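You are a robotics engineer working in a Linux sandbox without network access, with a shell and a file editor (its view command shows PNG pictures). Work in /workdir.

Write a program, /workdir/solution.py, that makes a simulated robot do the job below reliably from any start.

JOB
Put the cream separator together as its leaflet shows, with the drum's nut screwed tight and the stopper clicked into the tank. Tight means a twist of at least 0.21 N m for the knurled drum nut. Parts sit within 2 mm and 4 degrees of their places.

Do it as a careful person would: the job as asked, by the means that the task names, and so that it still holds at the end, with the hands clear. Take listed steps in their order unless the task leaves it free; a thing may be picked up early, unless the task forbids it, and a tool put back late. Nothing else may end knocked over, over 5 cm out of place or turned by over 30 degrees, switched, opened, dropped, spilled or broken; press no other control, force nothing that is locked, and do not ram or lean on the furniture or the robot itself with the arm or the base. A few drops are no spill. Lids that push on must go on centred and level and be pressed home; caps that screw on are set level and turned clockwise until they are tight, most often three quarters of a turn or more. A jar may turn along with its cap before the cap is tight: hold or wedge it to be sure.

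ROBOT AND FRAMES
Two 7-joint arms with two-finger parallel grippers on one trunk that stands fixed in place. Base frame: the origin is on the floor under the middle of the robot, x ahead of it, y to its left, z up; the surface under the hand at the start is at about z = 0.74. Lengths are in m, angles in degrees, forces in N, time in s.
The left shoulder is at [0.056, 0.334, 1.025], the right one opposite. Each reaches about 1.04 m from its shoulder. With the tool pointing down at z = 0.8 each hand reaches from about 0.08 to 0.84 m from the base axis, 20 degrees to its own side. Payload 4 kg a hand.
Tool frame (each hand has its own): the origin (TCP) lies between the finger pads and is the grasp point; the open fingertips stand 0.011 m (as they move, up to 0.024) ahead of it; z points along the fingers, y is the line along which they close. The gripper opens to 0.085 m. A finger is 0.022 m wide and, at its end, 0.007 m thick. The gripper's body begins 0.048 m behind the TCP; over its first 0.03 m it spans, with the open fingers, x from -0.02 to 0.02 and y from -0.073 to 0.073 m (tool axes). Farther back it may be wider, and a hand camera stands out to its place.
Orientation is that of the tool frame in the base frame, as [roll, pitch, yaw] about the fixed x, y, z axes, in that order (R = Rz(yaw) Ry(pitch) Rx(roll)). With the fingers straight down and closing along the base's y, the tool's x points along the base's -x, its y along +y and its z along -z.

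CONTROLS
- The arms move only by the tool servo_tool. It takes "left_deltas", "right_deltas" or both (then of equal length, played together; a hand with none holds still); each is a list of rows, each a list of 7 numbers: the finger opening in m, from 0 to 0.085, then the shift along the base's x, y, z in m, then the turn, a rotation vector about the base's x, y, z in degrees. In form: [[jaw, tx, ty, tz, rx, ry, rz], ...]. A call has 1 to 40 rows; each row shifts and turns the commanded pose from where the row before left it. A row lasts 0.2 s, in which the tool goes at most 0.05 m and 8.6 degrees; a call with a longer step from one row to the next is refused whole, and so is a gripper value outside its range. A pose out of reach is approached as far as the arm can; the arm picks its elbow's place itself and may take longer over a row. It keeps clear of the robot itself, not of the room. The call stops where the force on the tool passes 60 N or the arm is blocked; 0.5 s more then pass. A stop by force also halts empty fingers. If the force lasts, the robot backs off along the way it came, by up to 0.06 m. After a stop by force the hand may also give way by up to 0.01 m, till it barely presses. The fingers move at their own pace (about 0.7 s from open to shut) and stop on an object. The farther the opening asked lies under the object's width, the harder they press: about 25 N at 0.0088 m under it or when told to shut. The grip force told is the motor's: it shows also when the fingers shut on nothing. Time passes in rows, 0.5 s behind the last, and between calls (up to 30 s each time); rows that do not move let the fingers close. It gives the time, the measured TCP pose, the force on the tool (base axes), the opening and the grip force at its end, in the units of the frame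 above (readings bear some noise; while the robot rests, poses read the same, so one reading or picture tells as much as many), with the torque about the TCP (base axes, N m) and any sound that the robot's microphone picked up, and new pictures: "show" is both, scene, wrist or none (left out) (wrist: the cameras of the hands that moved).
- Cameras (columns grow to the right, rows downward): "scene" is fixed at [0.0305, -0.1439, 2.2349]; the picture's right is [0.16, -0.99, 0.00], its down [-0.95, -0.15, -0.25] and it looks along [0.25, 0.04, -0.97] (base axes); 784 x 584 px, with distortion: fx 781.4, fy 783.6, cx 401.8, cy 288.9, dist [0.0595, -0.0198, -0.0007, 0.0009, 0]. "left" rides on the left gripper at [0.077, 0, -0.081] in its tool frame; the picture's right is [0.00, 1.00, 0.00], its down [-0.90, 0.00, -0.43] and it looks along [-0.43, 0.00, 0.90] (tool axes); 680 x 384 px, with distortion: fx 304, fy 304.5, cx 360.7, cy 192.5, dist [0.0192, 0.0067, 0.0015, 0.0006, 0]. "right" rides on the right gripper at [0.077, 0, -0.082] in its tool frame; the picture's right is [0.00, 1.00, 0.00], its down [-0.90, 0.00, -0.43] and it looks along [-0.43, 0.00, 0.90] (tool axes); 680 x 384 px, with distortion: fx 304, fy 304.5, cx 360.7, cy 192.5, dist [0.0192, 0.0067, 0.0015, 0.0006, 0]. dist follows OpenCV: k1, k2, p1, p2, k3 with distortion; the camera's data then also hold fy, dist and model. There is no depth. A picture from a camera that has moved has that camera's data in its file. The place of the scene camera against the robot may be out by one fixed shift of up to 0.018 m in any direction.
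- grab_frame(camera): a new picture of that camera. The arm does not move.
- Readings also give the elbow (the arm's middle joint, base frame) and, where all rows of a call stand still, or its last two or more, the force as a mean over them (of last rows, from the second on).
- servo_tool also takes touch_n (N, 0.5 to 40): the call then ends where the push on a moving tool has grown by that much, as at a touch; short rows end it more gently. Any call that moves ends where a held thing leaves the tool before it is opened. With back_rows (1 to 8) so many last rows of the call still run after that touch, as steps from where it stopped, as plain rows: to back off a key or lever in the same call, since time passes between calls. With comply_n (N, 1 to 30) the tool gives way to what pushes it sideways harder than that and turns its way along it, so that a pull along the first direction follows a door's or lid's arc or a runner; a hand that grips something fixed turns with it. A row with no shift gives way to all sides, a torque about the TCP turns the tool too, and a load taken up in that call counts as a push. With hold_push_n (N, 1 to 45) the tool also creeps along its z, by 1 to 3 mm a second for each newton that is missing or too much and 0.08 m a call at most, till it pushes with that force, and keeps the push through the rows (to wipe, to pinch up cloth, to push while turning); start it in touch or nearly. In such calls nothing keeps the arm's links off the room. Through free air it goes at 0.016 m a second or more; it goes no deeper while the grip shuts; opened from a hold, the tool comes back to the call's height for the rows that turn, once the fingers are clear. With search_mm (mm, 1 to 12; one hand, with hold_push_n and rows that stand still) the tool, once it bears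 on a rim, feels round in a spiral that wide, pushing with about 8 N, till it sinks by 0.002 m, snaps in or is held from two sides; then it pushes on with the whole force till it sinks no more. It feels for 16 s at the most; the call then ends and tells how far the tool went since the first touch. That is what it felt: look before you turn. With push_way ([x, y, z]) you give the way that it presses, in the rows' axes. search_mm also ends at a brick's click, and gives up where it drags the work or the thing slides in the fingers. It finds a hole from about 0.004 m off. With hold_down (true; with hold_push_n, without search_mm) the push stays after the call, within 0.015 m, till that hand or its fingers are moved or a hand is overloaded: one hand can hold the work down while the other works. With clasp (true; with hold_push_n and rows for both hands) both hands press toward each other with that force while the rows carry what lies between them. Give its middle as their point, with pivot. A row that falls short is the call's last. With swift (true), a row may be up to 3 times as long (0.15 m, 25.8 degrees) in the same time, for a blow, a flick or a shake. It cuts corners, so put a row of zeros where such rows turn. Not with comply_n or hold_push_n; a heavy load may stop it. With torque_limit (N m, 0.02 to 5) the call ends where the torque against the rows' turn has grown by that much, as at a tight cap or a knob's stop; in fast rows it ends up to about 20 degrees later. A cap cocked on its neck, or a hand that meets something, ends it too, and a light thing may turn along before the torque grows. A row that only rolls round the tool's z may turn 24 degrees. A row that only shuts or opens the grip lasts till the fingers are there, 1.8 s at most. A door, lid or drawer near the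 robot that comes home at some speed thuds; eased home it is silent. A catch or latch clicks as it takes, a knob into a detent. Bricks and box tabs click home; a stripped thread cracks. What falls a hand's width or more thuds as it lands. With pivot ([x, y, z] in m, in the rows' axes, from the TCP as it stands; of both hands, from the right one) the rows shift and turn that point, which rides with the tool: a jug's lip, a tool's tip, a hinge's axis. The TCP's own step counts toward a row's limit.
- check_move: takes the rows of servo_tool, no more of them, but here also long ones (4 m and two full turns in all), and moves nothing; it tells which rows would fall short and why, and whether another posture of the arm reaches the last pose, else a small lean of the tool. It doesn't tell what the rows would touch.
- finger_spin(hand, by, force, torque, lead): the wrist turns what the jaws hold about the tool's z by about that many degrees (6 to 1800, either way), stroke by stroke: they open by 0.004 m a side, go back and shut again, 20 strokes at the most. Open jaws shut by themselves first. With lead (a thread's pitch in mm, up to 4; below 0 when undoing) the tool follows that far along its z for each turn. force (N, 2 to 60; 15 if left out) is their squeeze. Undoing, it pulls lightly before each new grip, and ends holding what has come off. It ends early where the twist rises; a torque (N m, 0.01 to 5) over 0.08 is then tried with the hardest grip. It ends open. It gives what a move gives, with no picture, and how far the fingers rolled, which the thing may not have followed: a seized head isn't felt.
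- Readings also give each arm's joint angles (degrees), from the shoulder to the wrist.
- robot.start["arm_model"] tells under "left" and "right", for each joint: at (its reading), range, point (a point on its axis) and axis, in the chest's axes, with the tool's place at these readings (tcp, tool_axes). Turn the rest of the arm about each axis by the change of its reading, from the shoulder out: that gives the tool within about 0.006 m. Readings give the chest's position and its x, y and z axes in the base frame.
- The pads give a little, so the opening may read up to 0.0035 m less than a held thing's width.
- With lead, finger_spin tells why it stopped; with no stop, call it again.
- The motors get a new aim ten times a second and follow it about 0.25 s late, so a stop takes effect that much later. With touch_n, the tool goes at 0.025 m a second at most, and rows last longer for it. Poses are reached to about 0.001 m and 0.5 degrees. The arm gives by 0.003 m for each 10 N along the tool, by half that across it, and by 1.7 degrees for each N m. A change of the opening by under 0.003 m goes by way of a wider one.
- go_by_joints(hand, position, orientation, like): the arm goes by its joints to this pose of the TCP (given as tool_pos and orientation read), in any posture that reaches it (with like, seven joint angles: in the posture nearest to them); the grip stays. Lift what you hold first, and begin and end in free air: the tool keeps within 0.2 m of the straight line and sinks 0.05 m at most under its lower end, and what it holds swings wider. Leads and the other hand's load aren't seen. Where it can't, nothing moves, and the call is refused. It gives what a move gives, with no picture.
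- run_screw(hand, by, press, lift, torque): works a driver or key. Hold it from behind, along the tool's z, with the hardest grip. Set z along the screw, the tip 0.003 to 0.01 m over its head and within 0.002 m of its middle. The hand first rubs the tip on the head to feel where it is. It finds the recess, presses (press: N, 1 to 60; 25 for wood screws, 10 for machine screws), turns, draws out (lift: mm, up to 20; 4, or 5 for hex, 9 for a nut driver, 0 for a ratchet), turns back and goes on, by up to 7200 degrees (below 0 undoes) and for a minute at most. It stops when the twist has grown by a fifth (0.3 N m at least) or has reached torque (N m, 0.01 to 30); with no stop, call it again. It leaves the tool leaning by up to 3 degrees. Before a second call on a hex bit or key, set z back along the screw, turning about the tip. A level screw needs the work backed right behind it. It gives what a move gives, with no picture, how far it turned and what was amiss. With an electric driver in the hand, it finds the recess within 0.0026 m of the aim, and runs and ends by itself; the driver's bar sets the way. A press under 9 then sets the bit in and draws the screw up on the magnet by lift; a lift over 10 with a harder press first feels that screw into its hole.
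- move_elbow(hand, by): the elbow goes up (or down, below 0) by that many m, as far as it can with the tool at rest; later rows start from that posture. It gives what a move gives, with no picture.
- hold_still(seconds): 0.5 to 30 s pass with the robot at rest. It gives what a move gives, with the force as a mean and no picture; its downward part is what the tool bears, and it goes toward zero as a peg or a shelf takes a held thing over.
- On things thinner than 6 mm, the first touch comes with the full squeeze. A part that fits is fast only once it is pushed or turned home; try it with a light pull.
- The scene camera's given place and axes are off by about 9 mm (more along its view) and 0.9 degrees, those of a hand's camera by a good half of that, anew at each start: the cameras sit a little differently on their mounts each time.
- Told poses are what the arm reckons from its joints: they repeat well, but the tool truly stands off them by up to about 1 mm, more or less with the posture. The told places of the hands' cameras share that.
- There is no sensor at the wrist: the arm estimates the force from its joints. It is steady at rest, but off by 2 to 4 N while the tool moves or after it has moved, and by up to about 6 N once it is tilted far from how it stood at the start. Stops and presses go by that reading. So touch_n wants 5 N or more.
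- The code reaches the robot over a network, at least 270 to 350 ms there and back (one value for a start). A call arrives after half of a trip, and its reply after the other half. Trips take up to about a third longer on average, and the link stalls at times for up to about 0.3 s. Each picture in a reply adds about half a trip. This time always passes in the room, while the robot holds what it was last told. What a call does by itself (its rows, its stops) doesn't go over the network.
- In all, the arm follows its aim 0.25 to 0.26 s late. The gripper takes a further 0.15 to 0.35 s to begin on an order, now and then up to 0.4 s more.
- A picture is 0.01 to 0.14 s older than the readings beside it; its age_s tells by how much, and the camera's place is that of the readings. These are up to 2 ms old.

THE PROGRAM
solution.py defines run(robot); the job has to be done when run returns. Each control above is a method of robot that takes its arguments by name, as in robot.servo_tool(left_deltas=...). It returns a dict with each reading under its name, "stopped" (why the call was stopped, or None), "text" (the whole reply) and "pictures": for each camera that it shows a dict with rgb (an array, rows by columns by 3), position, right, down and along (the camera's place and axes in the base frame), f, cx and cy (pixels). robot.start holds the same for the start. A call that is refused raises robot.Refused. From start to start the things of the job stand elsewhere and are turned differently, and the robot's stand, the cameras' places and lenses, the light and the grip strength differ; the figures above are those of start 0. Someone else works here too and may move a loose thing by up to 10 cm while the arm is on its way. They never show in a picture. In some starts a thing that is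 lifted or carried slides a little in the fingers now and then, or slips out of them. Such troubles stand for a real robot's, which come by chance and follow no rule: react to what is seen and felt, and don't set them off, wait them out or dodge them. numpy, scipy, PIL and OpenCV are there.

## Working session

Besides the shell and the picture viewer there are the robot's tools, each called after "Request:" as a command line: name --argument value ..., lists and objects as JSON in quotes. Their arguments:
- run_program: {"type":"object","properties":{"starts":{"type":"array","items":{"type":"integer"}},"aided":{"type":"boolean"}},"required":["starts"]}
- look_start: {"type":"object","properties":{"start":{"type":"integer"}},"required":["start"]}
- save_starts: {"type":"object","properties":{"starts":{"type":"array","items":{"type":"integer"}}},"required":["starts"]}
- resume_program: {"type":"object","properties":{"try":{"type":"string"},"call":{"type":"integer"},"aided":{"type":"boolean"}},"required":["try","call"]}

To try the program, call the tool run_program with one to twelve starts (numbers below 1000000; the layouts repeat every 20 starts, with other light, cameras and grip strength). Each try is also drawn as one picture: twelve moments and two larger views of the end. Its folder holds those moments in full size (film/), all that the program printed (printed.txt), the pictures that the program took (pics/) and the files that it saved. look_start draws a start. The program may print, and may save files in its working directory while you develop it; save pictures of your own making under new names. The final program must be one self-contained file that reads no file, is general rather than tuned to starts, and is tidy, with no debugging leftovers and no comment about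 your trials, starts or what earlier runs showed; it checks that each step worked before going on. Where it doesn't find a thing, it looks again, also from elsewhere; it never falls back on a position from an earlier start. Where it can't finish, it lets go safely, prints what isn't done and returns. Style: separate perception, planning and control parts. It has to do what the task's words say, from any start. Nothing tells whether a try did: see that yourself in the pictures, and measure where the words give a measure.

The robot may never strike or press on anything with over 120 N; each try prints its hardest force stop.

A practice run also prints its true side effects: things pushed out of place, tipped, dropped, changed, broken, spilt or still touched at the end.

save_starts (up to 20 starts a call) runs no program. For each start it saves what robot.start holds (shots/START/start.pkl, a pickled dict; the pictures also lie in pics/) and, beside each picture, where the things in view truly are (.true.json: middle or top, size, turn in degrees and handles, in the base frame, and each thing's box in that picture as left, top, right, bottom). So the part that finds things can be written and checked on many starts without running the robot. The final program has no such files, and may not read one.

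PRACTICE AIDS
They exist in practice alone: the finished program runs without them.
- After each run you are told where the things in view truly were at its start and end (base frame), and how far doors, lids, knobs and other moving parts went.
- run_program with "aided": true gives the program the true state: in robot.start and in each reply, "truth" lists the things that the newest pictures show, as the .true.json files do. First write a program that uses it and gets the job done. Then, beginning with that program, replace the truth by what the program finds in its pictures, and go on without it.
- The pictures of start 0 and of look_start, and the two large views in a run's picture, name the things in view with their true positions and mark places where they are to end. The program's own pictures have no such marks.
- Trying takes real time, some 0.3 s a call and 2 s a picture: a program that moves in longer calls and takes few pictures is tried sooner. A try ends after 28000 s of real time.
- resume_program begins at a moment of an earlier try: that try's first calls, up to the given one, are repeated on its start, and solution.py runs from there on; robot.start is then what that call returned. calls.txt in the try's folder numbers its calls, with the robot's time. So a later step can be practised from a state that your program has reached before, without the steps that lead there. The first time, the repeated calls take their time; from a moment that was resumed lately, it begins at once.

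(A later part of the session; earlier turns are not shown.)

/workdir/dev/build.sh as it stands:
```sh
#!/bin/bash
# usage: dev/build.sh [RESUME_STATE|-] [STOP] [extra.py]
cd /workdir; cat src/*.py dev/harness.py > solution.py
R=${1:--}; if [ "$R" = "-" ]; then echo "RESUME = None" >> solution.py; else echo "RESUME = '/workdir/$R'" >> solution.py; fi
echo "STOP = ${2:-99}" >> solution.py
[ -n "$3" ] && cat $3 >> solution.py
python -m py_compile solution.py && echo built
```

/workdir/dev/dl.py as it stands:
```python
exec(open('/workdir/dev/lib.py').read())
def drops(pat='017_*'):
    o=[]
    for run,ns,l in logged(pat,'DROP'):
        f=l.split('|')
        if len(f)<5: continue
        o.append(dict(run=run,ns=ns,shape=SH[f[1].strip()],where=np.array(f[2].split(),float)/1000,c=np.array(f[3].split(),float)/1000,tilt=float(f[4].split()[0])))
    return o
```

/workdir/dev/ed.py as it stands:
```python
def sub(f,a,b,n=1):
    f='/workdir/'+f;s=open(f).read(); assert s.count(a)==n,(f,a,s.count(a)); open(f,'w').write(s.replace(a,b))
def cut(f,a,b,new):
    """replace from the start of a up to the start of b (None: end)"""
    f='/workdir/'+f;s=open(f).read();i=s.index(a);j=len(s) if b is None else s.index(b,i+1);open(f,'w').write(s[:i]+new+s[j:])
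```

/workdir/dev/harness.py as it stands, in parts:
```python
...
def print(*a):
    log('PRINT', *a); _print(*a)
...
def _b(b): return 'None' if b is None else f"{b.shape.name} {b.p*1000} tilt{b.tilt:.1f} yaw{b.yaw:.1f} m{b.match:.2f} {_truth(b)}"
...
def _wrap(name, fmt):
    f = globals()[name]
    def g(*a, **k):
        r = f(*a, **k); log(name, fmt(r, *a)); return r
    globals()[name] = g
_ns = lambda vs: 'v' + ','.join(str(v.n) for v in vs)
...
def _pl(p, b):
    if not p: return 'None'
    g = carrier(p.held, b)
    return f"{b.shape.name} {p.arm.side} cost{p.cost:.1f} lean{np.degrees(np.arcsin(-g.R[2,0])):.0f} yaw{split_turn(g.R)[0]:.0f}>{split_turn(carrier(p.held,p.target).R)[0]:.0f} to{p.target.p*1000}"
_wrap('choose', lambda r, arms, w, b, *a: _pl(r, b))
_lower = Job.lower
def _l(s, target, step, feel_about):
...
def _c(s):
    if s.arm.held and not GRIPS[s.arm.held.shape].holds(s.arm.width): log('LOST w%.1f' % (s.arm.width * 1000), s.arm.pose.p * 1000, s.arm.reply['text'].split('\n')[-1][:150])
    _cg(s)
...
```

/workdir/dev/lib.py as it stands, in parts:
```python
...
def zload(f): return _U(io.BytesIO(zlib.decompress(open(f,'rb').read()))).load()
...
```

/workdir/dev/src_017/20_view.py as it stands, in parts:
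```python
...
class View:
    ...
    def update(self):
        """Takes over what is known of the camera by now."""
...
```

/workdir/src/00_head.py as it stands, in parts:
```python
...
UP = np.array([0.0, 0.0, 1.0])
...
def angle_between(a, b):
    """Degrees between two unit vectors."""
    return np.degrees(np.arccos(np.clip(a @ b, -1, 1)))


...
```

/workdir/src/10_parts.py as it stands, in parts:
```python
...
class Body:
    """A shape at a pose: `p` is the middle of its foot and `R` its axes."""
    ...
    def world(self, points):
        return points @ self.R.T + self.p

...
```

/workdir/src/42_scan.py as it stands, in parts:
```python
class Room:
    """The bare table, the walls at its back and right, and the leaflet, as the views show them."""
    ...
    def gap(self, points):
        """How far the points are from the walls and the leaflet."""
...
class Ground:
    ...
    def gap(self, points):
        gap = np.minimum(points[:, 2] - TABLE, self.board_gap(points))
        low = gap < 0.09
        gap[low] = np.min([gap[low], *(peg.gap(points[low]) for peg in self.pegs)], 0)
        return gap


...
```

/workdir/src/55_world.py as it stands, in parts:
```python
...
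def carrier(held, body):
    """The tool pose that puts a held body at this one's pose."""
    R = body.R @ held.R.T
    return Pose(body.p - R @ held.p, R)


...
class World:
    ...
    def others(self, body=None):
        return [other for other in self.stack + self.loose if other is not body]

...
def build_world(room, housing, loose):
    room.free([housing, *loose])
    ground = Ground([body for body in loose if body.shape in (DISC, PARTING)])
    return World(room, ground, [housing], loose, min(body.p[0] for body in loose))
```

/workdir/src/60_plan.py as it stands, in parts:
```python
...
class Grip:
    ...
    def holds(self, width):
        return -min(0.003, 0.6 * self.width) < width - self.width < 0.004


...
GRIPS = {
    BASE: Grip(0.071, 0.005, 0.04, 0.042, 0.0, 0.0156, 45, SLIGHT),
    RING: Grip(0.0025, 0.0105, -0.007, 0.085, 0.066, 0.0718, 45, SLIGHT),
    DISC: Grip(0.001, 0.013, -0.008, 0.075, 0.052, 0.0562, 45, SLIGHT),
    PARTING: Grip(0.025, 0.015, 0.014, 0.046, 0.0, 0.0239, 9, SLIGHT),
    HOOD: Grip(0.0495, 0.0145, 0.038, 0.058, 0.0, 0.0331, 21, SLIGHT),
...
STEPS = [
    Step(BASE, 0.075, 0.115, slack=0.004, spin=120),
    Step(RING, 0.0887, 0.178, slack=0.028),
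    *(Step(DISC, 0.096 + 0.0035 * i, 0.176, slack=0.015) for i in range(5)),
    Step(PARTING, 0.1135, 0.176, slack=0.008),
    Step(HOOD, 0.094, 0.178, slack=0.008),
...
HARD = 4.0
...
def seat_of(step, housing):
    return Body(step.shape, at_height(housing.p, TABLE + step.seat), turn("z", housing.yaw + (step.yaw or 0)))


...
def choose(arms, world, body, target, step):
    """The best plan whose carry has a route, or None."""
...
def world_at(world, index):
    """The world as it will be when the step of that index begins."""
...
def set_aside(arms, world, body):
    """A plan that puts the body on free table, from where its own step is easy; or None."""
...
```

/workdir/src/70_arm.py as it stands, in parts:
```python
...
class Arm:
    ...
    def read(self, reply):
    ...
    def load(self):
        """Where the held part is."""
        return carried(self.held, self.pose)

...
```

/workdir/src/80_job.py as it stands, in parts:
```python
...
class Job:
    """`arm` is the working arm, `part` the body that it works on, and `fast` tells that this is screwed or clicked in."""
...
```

```bash
cd /workdir; cat dev/lib.py; cat dev/t30.py; ls v | head -100 | tr '\n' ' '
```

```text
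import glob,pickle,json,sys,time
for _f in sorted(glob.glob('/workdir/src/*.py')): exec(compile(open(_f).read(),_f,'exec'))
np.set_printoptions(precision=1,suppress=True,linewidth=170)
def start(i): return pickle.load(open(f'/workdir/shots/{i}/start.pkl','rb'))
def view_of(d,side,cam=None):
    return View(d['pictures'][side],cam or Camera(),np.array(d[side+'_tool_pos']),Rotation.from_euler('xyz',d[side+'_orientation'],degrees=True).as_matrix(),d[side+'_gripper_width'])
def pkl_view(f,cam,w=0.085):
    d=pickle.load(open(f,'rb'));v=View(d['pic'],cam,d['p'],d['R'],d.get('w',w));v.truth=d.get('truth');return v
def draw(v,bodies=(),scale=2,others=(),mask=True,gamma=.8,crop=None):
    im=cv2.resize((255*(v.rgb/255.)**gamma).astype('uint8'),None,fx=scale,fy=scale,interpolation=cv2.INTER_CUBIC)
    if mask:
        m=cv2.resize(v.free.astype('uint8'),None,fx=scale,fy=scale,interpolation=cv2.INTER_NEAREST)
        cv2.drawContours(im,cv2.findContours(m,cv2.RETR_LIST,cv2.CHAIN_APPROX_NONE)[0],-1,(255,0,255),1)
    for b in bodies:
        P,T=outline(b,v,[o for o in list(others)+list(bodies) if o is not b])
        for p in v.project(b.world(P))[v.sees(b.world(P))]: cv2.circle(im,tuple(int(x) for x in ((p+.5)*scale-.5)*16),14,(0,255,0),-1,cv2.LINE_AA,4)
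    if crop is not None:
        c=(v.project(crop[0])*scale).astype(int);r=crop[1];im=cv2.copyMakeBorder(im,r,r,r,r,0);c=np.clip(c,0,v.size*scale);im=im[c[1]:c[1]+2*r,c[0]:c[0]+2*r]
    return np.ascontiguousarray(im[::-1,::-1])
def sheet(ims,cols,out='/workdir/v/m.png',labels=None):
    ims=list(ims)
    if labels:
        for im,l in zip(ims,labels): cv2.putText(im,str(l),(4,16),0,.5,(255,255,0),1)
    ims+=[ims[0]*0]*(-len(ims)%cols)
    cv2.imwrite(out,np.vstack([np.hstack(ims[i:i+cols]) for i in range(0,len(ims),cols)])[:,:,::-1])
TN={'drum base':BASE,'red sealing ring':RING,'cone disc':DISC,'white parting disc':PARTING,'drum hood':HOOD,'blue skim milk spout':BLUE,'yellow cream spout':YELLOW,'white float chamber':CHAMBER,'red float':FLOAT,'milk tank':TANK,'knurled drum nut':NUT,'tank stopper':STOPPER}
def tbody(t):
    sh=TN[t['name']];c=np.array(t['centre'],float);c[2]=t['foot_top_z'][0]
    if sh in(BLUE,YELLOW): c-=0.0355*heading(float(t['yaw']))
    b=Body(sh,c,turn('z',t['yaw']));b.ttilt=t['tilt'];return b
def truth(i):
    seen={}
    for f in glob.glob(f'/workdir/shots/{i}/**/*.true.json',recursive=True):
        for t in json.load(open(f))['things']: seen[(t['name'],tuple(t['centre']))]=t
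    return [tbody(t) for t in seen.values() if t['name'] in TN]
SURV=sorted(glob.glob('/workdir/runs/01[34]_*/survey.pkl'))
def load_survey(f):
    d=pickle.load(open(f,'rb'));cams={k:Camera() for k in SIDES};V={}
    for k in SIDES:
        v0=view_of(d['start'],k,cams[k]);learn_table(v0)
        V[k]=[v0]+[view_of(r,k,cams[k]) for s,p,R,r in d['shots'] if s==k and np.linalg.norm(r[k+'_tool_pos']-p)<.01]
    T={}
    for r in [d['start']]+[s[3] for s in d['shots']]:
        for t in r['truth']: T[(t['name'],tuple(np.round(np.array(t['centre'])/.02)))]=t
    return d,V,list(T.values())

def cal_survey(f):
    cal=pickle.load(open('/workdir/v/cal.pkl','rb'))
    d,V,T=load_survey(f);views=[]
    for k in SIDES:
        if (f,k) not in cal: continue
        V[k][0].camera.mount=cal[f,k][0]
        for v in V[k]: v.update();v.side=k
        views+=V[k]
    H=Body(HOUSING,np.mean([cal[f,k][1] for k in SIDES if (f,k) in cal],0))
    return d,views,[tbody(t) for t in T if t['name'] in TN],H
SH={s.name:s for s in (HOUSING,BASE,RING,DISC,PARTING,HOOD,NUT,BLUE,YELLOW,CHAMBER,FLOAT,TANK,STOPPER)}
def found_of(n): return [Body(SH[a],p,R) for a,p,R in pickle.load(open(f'/workdir/v/found{n}.pkl','rb'))]
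import zlib,io,builtins
builtins._G=globals()
class _U(pickle.Unpickler):
    def persistent_load(s,k): return None if k=='robot' else SH[k]
def zload(f): return _U(io.BytesIO(zlib.decompress(open(f,'rb').read()))).load()
def zview(run,n):
    d=zload(f'/workdir/runs/{run}/view{n:03d}.z');v=View(d['pic'],Camera(d['mount'],d['hue']),d['p'],d['R'],d['w']);v.d=d;v.n=n;return v
def true_of(v,b):
    o=[]
    for t in v.d['truth'] or []:
        if TN.get(t['name']) is b.shape:
            c=np.array(t['centre'],float)
            if b.shape in (BLUE,YELLOW): c-=0.0355*heading(float(t['yaw']))
            o.append((np.linalg.norm(b.world(UP*b.shape.height/2)-c),c,t))
    return min(o,key=lambda x:x[0])[1:] if o else (None,None)
def mid(b): return b.world(UP*b.shape.height/2)
import re
def logged(pattern,key):
    for f in sorted(glob.glob(f'/workdir/runs/{pattern}/log.txt')):
        for l in open(f):
            m=re.search(key+r' v([\d,]+)',l)
            if m: yield f.split('/')[-2],[int(x) for x in m[1].split(',')],l
exec(open('/workdir/dev/dl.py').read())
D=[d for d in drops() if len(d['ns'])==6];D.sort(key=lambda d:d['shape'].name)
k,n=int(sys.argv[1]),int(sys.argv[2]);only=sys.argv[3:] 
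W=zload('/workdir/runs/016_start40/state00.z')[0].world
class R_: gap=staticmethod(lambda p: np.minimum(1.0-p[...,0],p[...,1]+.62))
W.room=R_
for i,d in enumerate(D):
    if i%n!=k or (only and str(i) not in only): continue
    V=[zview(d['run'],x) for x in d['ns']];o=V[0].d['stack']+V[0].d['loose'];t=time.time()
    W.room=Room.__new__(Room);W.room.__dict__.update(pickle.load(open(f'/workdir/v/room{d["run"][-2:]}.pkl','rb')));W.front=min(b.p[0] for b in zview(d['run'],20).d['loose'])
    W.stack=V[0].d['stack'];W.ground=Ground([b for b in zview(d['run'],20).d['loose'] if b.shape in (DISC,PARTING)]);F=find_fallen(d['shape'],V[:3],W,o,d['where'],.2,[]);m0=F and F.match;F=F and measure(F,V[3:],W,o)
    if F: pickle.dump((F.p,F.R),open(f'/workdir/v/fallen{i}.pkl','wb'))
    if not F: print(i,d['run'][-2:],d['ns'][0],d['shape'].name,'NONE',m0);continue
    b=F;e=(b.middle-d['c']+(.0355*b.R[:,0] if b.shape.lines.size else 0))*1000
    ok=np.linalg.norm(e)<4 and (abs(b.tilt-d['tilt'])<6 or b.shape in(RING,NUT) and abs(180-b.tilt-d['tilt'])<6)
    print(i,d['run'][-2:],d['ns'][0],d['shape'].name,'t%.0f/%.0f'%(b.tilt,d['tilt']),e,'m%.2f>%.2f'%(m0,b.match),'bot%.1f'%(b.bottom*1000),'%.0fs'%(time.time()-t),'' if ok else 'BAD',flush=True)
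a.png a.txt all0.png all1.png b.png b.txt c.png cal.pkl d.png fallen0.pkl fallen1.pkl fallen10.pkl fallen11.pkl fallen12.pkl fallen13.pkl fallen14.pkl fallen15.pkl fallen16.pkl fallen18.pkl fallen19.pkl fallen2.pkl fallen20.pkl fallen21.pkl fallen22.pkl fallen23.pkl fallen24.pkl fallen25.pkl fallen26.pkl fallen27.pkl fallen28.pkl fallen29.pkl fallen3.pkl fallen30.pkl fallen31.pkl fallen32.pkl fallen33.pkl fallen34.pkl fallen35.pkl fallen36.pkl fallen37.pkl fallen38.pkl fallen39.pkl fallen4.pkl fallen40.pkl fallen41.pkl fallen42.pkl fallen43.pkl fallen44.pkl fallen45.pkl fallen46.pkl fallen47.pkl fallen48.pkl fallen49.pkl fallen5.pkl fallen50.pkl fallen51.pkl fallen52.pkl fallen53.pkl fallen54.pkl fallen55.pkl fallen56.pkl fallen57.pkl fallen58.pkl fallen59.pkl fallen6.pkl fallen60.pkl fallen61.pkl fallen62.pkl fallen63.pkl fallen64.pkl fallen65.pkl fallen66.pkl fallen67.pkl fallen68.pkl fallen69.pkl fallen7.pkl fallen70.pkl fallen71.pkl fallen72.pkl fallen73.pkl fallen8.pkl fallen9.pkl found21.pkl found22.pkl found23.pkl found25.pkl found40.pkl found44.pkl found46.pkl found47.pkl found48.pkl found49.pkl found50.pkl found51.pkl found52.pkl found53.pkl found54.pkl found55.pkl g1.pkl g2.pkl 
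```

```bash
cd /workdir; cat > /tmp/e.py <<'EOF'
exec(open('/workdir/dev/ed.py').read())
sub('dev/harness.py',"if s.arm.held and not GRIPS[s.arm.held.shape].holds(s.arm.width)","if s.arm.held and not s.arm.grip.holds(s.arm.width)")
sub('dev/harness.py',"_lower = Job.lower","""_wrap('find_fallen', lambda r, sh, vs, *a: f"{_ns(vs)} {_b(r)} cpu{time.process_time():.0f}")
_wrap('measure', lambda r, b, vs, *a: f"{_ns(vs)} {_b(r)} bot{r and r.bottom*1000}")
_wrap('set_aside', lambda r, arms, w, b: _pl(r, b) + f" cpu{time.process_time():.0f}")
_lower = Job.lower""")
sub('dev/harness.py',"to{p.target.p*1000}\"","to{p.target.p*1000} tt{p.target.tilt:.0f}\"")
EOF
python /tmp/e.py; dev/build.sh; export OMP_NUM_THREADS=1 OPENBLAS_NUM_THREADS=1
cat > dev/t33.py <<'EOF'
exec(open('/workdir/dev/dl.py').read())
D=[d for d in drops() if len(d['ns'])==6];D.sort(key=lambda d:d['shape'].name)
k,n=int(sys.argv[1]),int(sys.argv[2]);only=sys.argv[3:]
job=zload('/workdir/runs/016_start40/state00.z')[0]
for a,s in zip(job.arms,(1,-1)): a.sign=s
import os
for i,d in enumerate(D):
    if i%n!=k or (only and str(i) not in only) or not os.path.exists(f'/workdir/v/fallen{i}.pkl'): continue
    v=zload(f"/workdir/runs/{d['run']}/view{d['ns'][0]:03d}.z");first=zload(f"/workdir/runs/{d['run']}/view020.z")['loose']
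    room=Room.__new__(Room);room.__dict__.update(pickle.load(open(f'/workdir/v/room{d["run"][-2:]}.pkl','rb')))
    w=build_world(room,v['stack'][0],first)
    b=Body(d['shape'],*pickle.load(open(f'/workdir/v/fallen{i}.pkl','rb')))
    # the world as it would be at this part's step, others at their first places
    idx=next(j for j,s in enumerate(STEPS) if s.shape is b.shape)
    w=world_at(w,idx);w.loose.remove(next(o for o in w.loose if o.shape is b.shape));w.loose.append(b)
    hit=min(o.gap(b.world(b.shape.skin)).min() for o in w.others(b))
    t=time.time();step=STEPS[idx];seat=seat_of(step,w.stack[0])
    p=choose(job.arms,w,b,seat,step);q=None
    if not p or p.cost>HARD: q=set_aside(job.arms,w,b)
    f=lambda p:'None' if not p else '%s%.1f tool%.0f end%.0f tt%.0f'%(p.arm.side[0],p.cost,angle_between(carrier(p.held,b).R[:,2],-UP),angle_between(carrier(p.held,p.target).R[:,2],-UP),p.target.tilt)
    print(i,d['run'][-2:],b.shape.name,'t%.0f'%b.tilt,b.middle*1000,'bot%.0f'%(b.bottom*1000),'hit%.0f'%(hit*1000),'|',f(p),'|',f(q) if not p or p.cost>HARD else '','%.0fs'%(time.time()-t),flush=True)
EOF
(python dev/t33.py 0 2 > v/a.txt 2>&1 &) ; (python dev/t33.py 1 2 > v/b.txt 2>&1 &) ; sleep 60; cat v/a.txt v/b.txt
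```

```text
built
Traceback (most recent call last):
  File "/workdir/dev/t33.py", line 15, in <module>
    w=world_at(w,idx);w.loose.remove(next(o for o in w.loose if o.shape is b.shape));w.loose.append(b)
  File "/workdir/src/60_plan.py", line 268, in world_at
    loose.remove(next(body for body in loose if body.shape is step.shape))
                 ~~~~^^^^^^^^^^^^^^^^^^^^^^^^^^^^^^^^^^^^^^^^^^^^^^^^^^^^
StopIteration
Traceback (most recent call last):
  File "/workdir/dev/t33.py", line 15, in <module>
    w=world_at(w,idx);w.loose.remove(next(o for o in w.loose if o.shape is b.shape));w.loose.append(b)
  File "/workdir/src/60_plan.py", line 268, in world_at
    loose.remove(next(body for body in loose if body.shape is step.shape))
                 ~~~~^^^^^^^^^^^^^^^^^^^^^^^^^^^^^^^^^^^^^^^^^^^^^^^^^^^^
StopIteration
```

```bash
cd /workdir; export OMP_NUM_THREADS=1 OPENBLAS_NUM_THREADS=1; python - <<'EOF'
exec(open('/workdir/dev/dl.py').read())
for s in range(60,68):
    for n in (17,18,19,20):
        try:
            v=zload(f'/workdir/runs/017_start{s}/view{n:03d}.z'); print(s,n,v['loose'] and len(v['loose']),end=' | ')
        except Exception as e: print(s,n,e)
    print()
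EOF
```

```text
60 17 None | 60 18 None | 60 19 16 | 60 20 15 | 
61 17 None | 61 18 None | 61 19 16 | 61 20 15 | 
62 17 None | 62 18 None | 62 19 16 | 62 20 16 | 
63 17 None | 63 18 None | 63 19 16 | 63 20 15 | 
64 17 None | 64 18 None | 64 19 16 | 64 20 15 | 
65 17 None | 65 18 None | 65 19 16 | 65 20 15 | 
66 17 None | 66 18 None | 66 19 16 | 66 20 15 | 
67 17 None | 67 18 None | 67 19 16 | 67 20 15 | 
```

```bash
cd /workdir; export OMP_NUM_THREADS=1 OPENBLAS_NUM_THREADS=1; sed -i 's/view020.z/view019.z/' dev/t33.py; (nohup python dev/t33.py 0 1 > v/a.txt 2>&1 &) ; sleep 45; cat v/a.txt
```

```text
0 60 blue spout t69 [411.4 -91.  803.4] bot741 hit2 | l3.1 tool54 end15 tt0 |  0s
1 63 blue spout t0 [ 486.5 -153.2  760.8] bot739 hit19 | r1.6 tool0 end0 tt0 |  2s
2 67 blue spout t0 [ 471.7 -123.1  761.5] bot740 hit2 | r1.6 tool0 end0 tt0 |  2s
3 60 cone disc t32 [328.5 133.5 770.7] bot750 hit25 | r1.5 tool15 end18 tt0 |  1s
4 60 cone disc t48 [395.9 115.1 776.1] bot750 hit-1 | r1.8 tool31 end18 tt0 |  1s
5 61 cone disc t31 [507.  252.  770.6] bot750 hit-0 | r2.5 tool31 end0 tt0 |  0s
6 61 cone disc t0 [558.4 319.8 756.4] bot749 hit1 | l0.8 tool0 end0 tt0 |  0s
7 61 cone disc t160 [537.3 104.3 753.5] bot742 hit12 | None | l8.1 tool42 end60 tt60 1s
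8 62 cone disc t0 [400.4  39.6 756.8] bot750 hit15 | l0.8 tool0 end0 tt0 |  0s
9 62 cone disc t32 [394.4 181.1 771. ] bot751 hit-0 | l1.8 tool15 end18 tt0 |  0s
10 62 cone disc t34 [386.8 177.9 771.4] bot750 hit-0 | l1.7 tool17 end18 tt0 |  0s
11 63 cone disc t32 [447.7 295.5 770.6] bot750 hit27 | l2.2 tool14 end18 tt0 |  0s
12 63 cone disc t0 [486.3 162.1 756.2] bot749 hit16 | l1.9 tool0 end0 tt0 |  0s
13 63 cone disc t0 [580.4 120.7 746.9] bot740 hit16 | r0.9 tool0 end0 tt0 |  0s
14 64 cone disc t0 [338.8 207.1 756.6] bot750 hit9 | r3.1 tool0 end0 tt0 |  0s
15 64 cone disc t0 [449.  150.7 756.7] bot750 hit9 | r1.4 tool0 end0 tt0 |  0s
16 65 cone disc t0 [519.  113.8 747.7] bot741 hit16 | r0.8 tool0 end0 tt0 |  0s
18 65 cone disc t180 [457.  266.6 758.5] bot751 hit0 | None | None 1s
19 66 cone disc t36 [376.3 272.4 772.9] bot751 hit31 | r1.6 tool20 end18 tt0 |  0s
20 66 cone disc t14 [435.3 127.7 755.1] bot742 hit5 | r1.1 tool14 end0 tt0 |  0s
21 66 cone disc t37 [376.3 272.  772.7] bot750 hit32 | r1.8 tool20 end18 tt0 |  0s
22 67 cone disc t58 [479.3 124.4 778.6] bot751 hit-0 | l2.8 tool41 end18 tt0 |  0s
23 67 cone disc t17 [455.3  84.6 756.6] bot742 hit17 | r1.3 tool17 end0 tt0 |  0s
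24 67 cone disc t0 [427.1 295.8 756.7] bot750 hit2 | l2.2 tool0 end0 tt0 |  0s
```

Request:
run_program --starts '[68,69,70,71,72,73,74,75]' --aided true

```text
start 68: the program ran to its end; ended at 923 s after 279 calls; force stops 0; side effects: none; picture: runs/018_start68/film.png
truly, at the start (base frame, m): drum base middle [0.526, 0.064, 0.789], turned -2.0 degrees; red sealing ring middle [0.666, 0.342, 0.761], turned -93.0 degrees; cone disc middle [0.476, 0.346, 0.771], turned -93.0 degrees; cone disc middle [0.471, 0.252, 0.771], turned -93.0 degrees; cone disc middle [0.466, 0.157, 0.771], turned -93.0 degrees; cone disc middle [0.566, 0.342, 0.771], turned -93.0 degrees; cone disc middle [0.561, 0.247, 0.771], turned -93.0 degrees; white parting disc middle [0.556, 0.152, 0.781], turned -93.0 degrees; drum hood middle [0.677, 0.159, 0.777], turned 158.0 degrees; blue skim milk spout middle [0.468, -0.26, 0.761], turned -95.0 degrees; yellow cream spout middle [0.824, -0.206, 0.762], turned -110.0 degrees; white float chamber middle [0.477, -0.458, 0.761], turned 105.0 degrees; red float middle [0.59, -0.176, 0.754], turned -112.0 degrees; milk tank middle [0.744, -0.425, 0.79], turned -90.0 degrees; knurled drum nut middle [0.432, -0.04, 0.746], turned -11.0 degrees; tank stopper middle [0.605, -0.327, 0.798], turned -107.0 degrees
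truly, at the end (base frame, m): drum base middle [0.634, -0.04, 0.859], turned -7.0 degrees; drum hood middle [0.634, -0.04, 0.862], turned 135.0 degrees; blue skim milk spout middle [0.608, -0.015, 0.849], turned 135.0 degrees; yellow cream spout middle [0.609, -0.065, 0.885], turned -134.0 degrees; white float chamber middle [0.634, -0.04, 0.922], turned 164.0 degrees; red float middle [0.633, -0.04, 0.926], turned -98.0 degrees; milk tank middle [0.634, -0.039, 0.987], turned -46.0 degrees; knurled drum nut middle [0.634, -0.04, 0.897], turned -54.0 degrees; tank stopper middle [0.634, -0.039, 1.007], turned -92.0 degrees; drying board middle [0.571, 0.246, 0.76], turned -93.0 degrees; sprouter lid middle [0.494, 0.57, 0.756], turned -90.0 degrees

start 69: the program ran to its end; ended at 987 s after 315 calls; force stops 0; side effects: none; picture: runs/018_start69/film.png
truly, at the start (base frame, m): drum base middle [0.649, 0.166, 0.793], turned -133.0 degrees; red sealing ring middle [0.628, 0.409, 0.761], turned -90.0 degrees; cone disc middle [0.438, 0.403, 0.771], turned -90.0 degrees; cone disc middle [0.438, 0.308, 0.771], turned -90.0 degrees; cone disc middle [0.439, 0.213, 0.771], turned -90.0 degrees; cone disc middle [0.528, 0.403, 0.771], turned -90.0 degrees; cone disc middle [0.528, 0.308, 0.771], turned -90.0 degrees; white parting disc middle [0.529, 0.213, 0.781], turned -90.0 degrees; drum hood middle [0.628, 0.309, 0.777], turned -90.0 degrees; blue skim milk spout middle [0.472, -0.138, 0.761], turned -70.0 degrees; yellow cream spout middle [0.847, -0.123, 0.762], turned 53.0 degrees; white float chamber middle [0.456, -0.362, 0.761], turned 114.0 degrees; red float middle [0.449, 0.029, 0.754], turned -31.0 degrees; milk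 tank middle [0.777, -0.364, 0.79], turned 79.0 degrees; knurled drum nut middle [0.542, 0.109, 0.746], turned -121.0 degrees; tank stopper middle [0.606, -0.434, 0.798], turned -127.0 degrees
truly, at the end (base frame, m): drum base middle [0.634, 0.01, 0.859], turned 174.0 degrees; drum hood middle [0.635, 0.011, 0.862], turned -121.0 degrees; blue skim milk spout middle [0.609, 0.036, 0.849], turned 135.0 degrees; yellow cream spout middle [0.609, -0.016, 0.885], turned -135.0 degrees; white float chamber middle [0.634, 0.01, 0.922], turned 160.0 degrees; red float middle [0.635, 0.01, 0.926], turned -16.0 degrees; milk tank middle [0.634, 0.01, 0.987], turned 125.0 degrees; knurled drum nut middle [0.634, 0.01, 0.897], turned -167.0 degrees; tank stopper middle [0.634, 0.01, 1.007], turned -67.0 degrees; drying board middle [0.538, 0.308, 0.76], turned -90.0 degrees

start 70: the program ran to its end; ended at 932 s after 302 calls; force stops 0; side effects: none; picture: runs/018_start70/film.png
truly, at the start (base frame, m): drum base middle [0.525, 0.148, 0.793], turned 143.0 degrees; red sealing ring middle [0.511, 0.361, 0.761], turned -96.0 degrees; cone disc middle [0.322, 0.378, 0.771], turned -96.0 degrees; cone disc middle [0.311, 0.283, 0.771], turned -96.0 degrees; cone disc middle [0.3, 0.189, 0.771], turned -96.0 degrees; cone disc middle [0.411, 0.367, 0.771], turned -96.0 degrees; cone disc middle [0.4, 0.273, 0.771], turned -96.0 degrees; white parting disc middle [0.39, 0.179, 0.781], turned -96.0 degrees; drum hood middle [0.5, 0.262, 0.777], turned -96.0 degrees; blue skim milk spout middle [0.334, -0.206, 0.761], turned -90.0 degrees; yellow cream spout middle [0.716, -0.07, 0.762], turned 19.0 degrees; white float chamber middle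 [0.328, -0.405, 0.761], turned 144.0 degrees; red float middle [0.565, -0.096, 0.754], turned -88.0 degrees; milk tank middle [0.616, -0.376, 0.79], turned -92.0 degrees; knurled drum nut middle [0.29, -0.012, 0.746], turned -97.0 degrees; tank stopper middle [0.358, -0.043, 0.798], turned -4.0 degrees
truly, at the end (base frame, m): blue skim milk spout middle [0.459, 0.036, 0.849], turned 135.0 degrees; yellow cream spout middle [0.459, -0.015, 0.885], turned -135.0 degrees; white float chamber middle [0.484, 0.011, 0.922], turned 159.0 degrees; red float middle [0.483, 0.009, 0.926], turned -87.0 degrees; milk tank middle [0.484, 0.01, 0.987], turned -48.0 degrees; tank stopper middle [0.484, 0.01, 1.007], turned 11.0 degrees; drying board middle [0.41, 0.272, 0.76], turned -96.0 degrees; separator leaflet middle [0.706, 0.284, 0.873], turned -93.0 degrees; sprouter lid middle [0.344, 0.62, 0.756], turned -90.0 degrees

start 71: the program ran to its end; ended at 957 s after 310 calls; force stops 0; side effects: none; picture: runs/018_start71/film.png
truly, at the start (base frame, m): drum base middle [0.551, 0.17, 0.793], turned 79.0 degrees; red sealing ring middle [0.535, 0.38, 0.761], turned -90.0 degrees; cone disc middle [0.345, 0.375, 0.771], turned -90.0 degrees; cone disc middle [0.345, 0.28, 0.771], turned -90.0 degrees; cone disc middle [0.345, 0.185, 0.771], turned -90.0 degrees; cone disc middle [0.435, 0.375, 0.771], turned -90.0 degrees; cone disc middle [0.435, 0.28, 0.771], turned -90.0 degrees; white parting disc middle [0.435, 0.185, 0.781], turned -90.0 degrees; drum hood middle [0.398, 0.467, 0.773], turned -5.0 degrees; blue skim milk spout middle [0.38, -0.185, 0.761], turned -97.0 degrees; yellow cream spout middle [0.538, -0.179,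 0.762], turned -93.0 degrees; white float chamber middle [0.413, -0.403, 0.761], turned 14.0 degrees; red float middle [0.362, -0.037, 0.754], turned -104.0 degrees; milk tank middle [0.717, -0.363, 0.79], turned -95.0 degrees; knurled drum nut middle [0.457, -0.045, 0.746], turned -77.0 degrees; tank stopper middle [0.693, -0.201, 0.798], turned 123.0 degrees
truly, at the end (base frame, m): drum base middle [0.534, 0.01, 0.859], turned -5.0 degrees; drum hood middle [0.535, 0.01, 0.862], turned -79.0 degrees; blue skim milk spout middle [0.509, 0.035, 0.849], turned 135.0 degrees; yellow cream spout middle [0.51, -0.016, 0.885], turned -135.0 degrees; white float chamber middle [0.534, 0.01, 0.922], turned 74.0 degrees; milk tank middle [0.534, 0.011, 0.987], turned -51.0 degrees; knurled drum nut middle [0.534, 0.01, 0.897], turned 11.0 degrees; tank stopper middle [0.534, 0.011, 1.007], turned 153.0 degrees; drying board middle [0.445, 0.28, 0.76], turned -90.0 degrees; sprouter lid middle [0.394, 0.62, 0.756], turned -90.0 degrees
drum nut: it sits badly in the fingers; trying again

start 72: the program ran to its end; ended at 946 s after 298 calls; force stops 0; side effects: none; picture: runs/018_start72/film.png
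truly, at the start (base frame, m): drum base middle [0.499, 0.137, 0.791], turned -139.0 degrees; red sealing ring middle [0.506, 0.401, 0.761], turned -96.0 degrees; cone disc middle [0.317, 0.415, 0.771], turned -96.0 degrees; cone disc middle [0.307, 0.321, 0.771], turned -96.0 degrees; cone disc middle [0.297, 0.226, 0.771], turned -96.0 degrees; cone disc middle [0.406, 0.406, 0.771], turned -96.0 degrees; cone disc middle [0.396, 0.312, 0.771], turned -96.0 degrees; white parting disc middle [0.387, 0.217, 0.781], turned -96.0 degrees; drum hood middle [0.533, 0.3, 0.777], turned 103.0 degrees; blue skim milk spout middle [0.309, -0.193, 0.761], turned -88.0 degrees; yellow cream spout middle [0.494, -0.184, 0.762], turned -79.0 degrees; white float chamber middle [0.38, -0.424, 0.761], turned -145.0 degrees; red float middle [0.286, 0.097, 0.754], turned 70.0 degrees; milk tank middle [0.689, -0.215, 0.79], turned 89.0 degrees; knurled drum nut middle [0.377, 0.065, 0.746], turned 99.0 degrees; tank stopper middle [0.634, -0.4, 0.798], turned 135.0 degrees
truly, at the end (base frame, m): drum base middle [0.484, 0.01, 0.859], turned 174.0 degrees; red sealing ring middle [0.483, 0.01, 0.831], turned -141.0 degrees; drum hood middle [0.483, 0.01, 0.862], turned 70.0 degrees; blue skim milk spout middle [0.458, 0.036, 0.849], turned 135.0 degrees; yellow cream spout middle [0.458, -0.015, 0.885], turned -135.0 degrees; white float chamber middle [0.485, 0.01, 0.922], turned -86.0 degrees; milk tank middle [0.484, 0.011, 0.987], turned 119.0 degrees; knurled drum nut middle [0.484, 0.01, 0.897], turned 62.0 degrees; tank stopper middle [0.484, 0.011, 1.007], turned 180.0 degrees; drying board middle [0.406, 0.311, 0.76], turned -96.0 degrees; sprouter lid middle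 [0.344, 0.62, 0.756], turned -90.0 degrees
float: it has slipped out of the fingers; trying again

start 73: the program ran to its end; ended at 958 s after 314 calls; force stops 0; side effects: none; picture: runs/018_start73/film.png
truly, at the start (base frame, m): drum base middle [0.623, 0.247, 0.793], turned 63.0 degrees; red sealing ring middle [0.604, 0.372, 0.761], turned -91.0 degrees; cone disc middle [0.414, 0.371, 0.771], turned -91.0 degrees; cone disc middle [0.411, 0.277, 0.771], turned -91.0 degrees; cone disc middle [0.409, 0.182, 0.771], turned -91.0 degrees; cone disc middle [0.504, 0.369, 0.771], turned -91.0 degrees; cone disc middle [0.501, 0.274, 0.771], turned -91.0 degrees; white parting disc middle [0.499, 0.179, 0.781], turned -91.0 degrees; drum hood middle [0.419, 0.474, 0.768], turned -97.0 degrees; blue skim milk spout middle [0.476, -0.192, 0.761], turned 98.0 degrees; yellow cream spout middle [0.803, -0.115, 0.762], turned -119.0 degrees; white float chamber middle [0.47, -0.415, 0.761], turned -52.0 degrees; red float middle [0.356, 0.012, 0.754], turned -3.0 degrees; milk tank middle [0.682, -0.372, 0.79], turned -87.0 degrees; knurled drum nut middle [0.417, 0.081, 0.746], turned 106.0 degrees; tank stopper middle [0.426, -0.033, 0.798], turned -43.0 degrees
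truly, at the end (base frame, m): drum base middle [0.584, 0.01, 0.859], turned -7.0 degrees; drum hood middle [0.585, 0.01, 0.862], turned -158.0 degrees; blue skim milk spout middle [0.559, 0.035, 0.849], turned 135.0 degrees; yellow cream spout middle [0.559, -0.016, 0.885], turned -134.0 degrees; white float chamber middle [0.584, 0.011, 0.922], turned 7.0 degrees; milk tank middle [0.584, 0.01, 0.987], turned -45.0 degrees; knurled drum nut middle [0.584, 0.01, 0.897], turned 73.0 degrees; tank stopper middle [0.584, 0.01, 1.007], turned -43.0 degrees; drying board middle [0.511, 0.274, 0.76], turned -91.0 degrees; sprouter lid middle [0.444, 0.62, 0.756], turned -90.0 degrees
yellow spout: it isn't seen in its place; trying again

start 74: the program ran to its end; ended at 992 s after 318 calls; force stops 0; side effects: none; picture: runs/018_start74/film.png
truly, at the start (base frame, m): drum base middle [0.539, 0.15, 0.793], turned 65.0 degrees; red sealing ring middle [0.504, 0.38, 0.761], turned -90.0 degrees; cone disc middle [0.314, 0.375, 0.771], turned -90.0 degrees; cone disc middle [0.314, 0.28, 0.771], turned -90.0 degrees; cone disc middle [0.314, 0.185, 0.771], turned -90.0 degrees; cone disc middle [0.404, 0.375, 0.771], turned -90.0 degrees; cone disc middle [0.404, 0.28, 0.771], turned -90.0 degrees; white parting disc middle [0.404, 0.185, 0.781], turned -90.0 degrees; drum hood middle [0.399, 0.477, 0.768], turned 83.0 degrees; blue skim milk spout middle [0.313, -0.175, 0.761], turned 87.0 degrees; yellow cream spout middle [0.508, -0.207, 0.762], turned -72.0 degrees; white float chamber middle [0.306, -0.411, 0.761], turned 85.0 degrees; red float middle [0.329, -0.007, 0.754], turned -147.0 degrees; milk tank middle [0.723, -0.182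, 0.79], turned 103.0 degrees; knurled drum nut middle [0.358, 0.079, 0.746], turned 155.0 degrees; tank stopper middle [0.449, -0.406, 0.798], turned -14.0 degrees
truly, at the end (base frame, m): blue skim milk spout middle [0.458, 0.035, 0.849], turned 135.0 degrees; yellow cream spout middle [0.459, -0.016, 0.885], turned -133.0 degrees; white float chamber middle [0.484, 0.01, 0.922], turned 114.0 degrees; red float middle [0.483, 0.01, 0.926], turned -133.0 degrees; milk tank middle [0.484, 0.01, 0.987], turned 132.0 degrees; tank stopper middle [0.484, 0.01, 1.007], turned 76.0 degrees; drying board middle [0.414, 0.28, 0.76], turned -90.0 degrees; sprouter lid middle [0.344, 0.62, 0.756], turned -90.0 degrees
sealing ring: it isn't seen in its place; trying again

start 75: the program ran to its end; ended at 2249 s after 771 calls; force stops 0; side effects: none; picture: runs/018_start75/film.png
truly, at the start (base frame, m): drum base middle [0.605, 0.112, 0.789], turned -178.0 degrees; red sealing ring middle [0.554, 0.38, 0.761], turned -90.0 degrees; cone disc middle [0.364, 0.375, 0.771], turned -90.0 degrees; cone disc middle [0.364, 0.28, 0.771], turned -90.0 degrees; cone disc middle [0.364, 0.185, 0.771], turned -90.0 degrees; cone disc middle [0.454, 0.375, 0.771], turned -90.0 degrees; cone disc middle [0.454, 0.28, 0.771], turned -90.0 degrees; white parting disc middle [0.454, 0.185, 0.781], turned -90.0 degrees; drum hood middle [0.554, 0.28, 0.777], turned -90.0 degrees; blue skim milk spout middle [0.375, -0.11, 0.761], turned 67.0 degrees; yellow cream spout middle [0.722, -0.148, 0.762], turned 105.0 degrees; white float chamber middle [0.355, -0.35, 0.761], turned 56.0 degrees; red float middle [0.4, 0.081, 0.754], turned -114.0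 degrees; milk tank middle [0.644, -0.375, 0.79], turned -90.0 degrees; knurled drum nut middle [0.584, -0.073, 0.746], turned -178.0 degrees; tank stopper middle [0.513, -0.316, 0.798], turned -56.0 degrees
truly, at the end (base frame, m): drum base middle [0.534, 0.01, 0.859], turned -177.0 degrees; red sealing ring middle [0.533, 0.01, 0.832], turned -127.0 degrees; cone disc middle [0.509, 0.014, 0.862], turned -110.0 degrees; cone disc middle [0.533, 0.011, 0.85], turned -87.0 degrees; cone disc middle [0.453, 0.177, 0.772], turned -125.0 degrees; white parting disc middle [0.448, 0.167, 0.78], turned -93.0 degrees; drum hood middle [0.554, 0.28, 0.777], turned -90.0 degrees; blue skim milk spout middle [0.375, -0.11, 0.761], turned 67.0 degrees; yellow cream spout middle [0.722, -0.148, 0.762], turned 105.0 degrees; white float chamber middle [0.355, -0.35, 0.761], turned 56.0 degrees; red float middle [0.4, 0.081, 0.754], turned -114.0 degrees; milk tank middle [0.644, -0.375, 0.79], turned -90.0 degrees; knurled drum nut middle [0.584, -0.073, 0.746], turned -178.0 degrees; tank stopper middle [0.513, -0.316, 0.798], turned -56.0 degrees; drying board middle [0.464, 0.28, 0.76], turned -90.0 degrees; sprouter lid middle [0.394, 0.62, 0.756], turned -90.0 degrees
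sealing ring: it isn't seen in its place; trying again
parting disc: it doesn't go down to its place; trying again
parting disc: it doesn't go down to its place; trying again
parting disc: it doesn't go down to its place; trying again
parting disc: it doesn't go down to its place; trying again
parting disc: it doesn't go down to its place; trying again
parting disc: it doesn't go down to its place; trying again
parting disc: it doesn't go down to its place; trying again
parting disc: it doesn't go down to its place; trying again
parting disc: it doesn't go down to its place; trying again
parting disc: it doesn't go down to its place; trying again
parting disc: it doesn't go down to its place; trying again
parting disc: it doesn't go down to its place; trying again
Stopped: the parting disc couldn't be put in its place. Not done: parting disc, drum hood, drum nut, blue spout, yellow spout, float chamber, float, milk tank, stopper.
```

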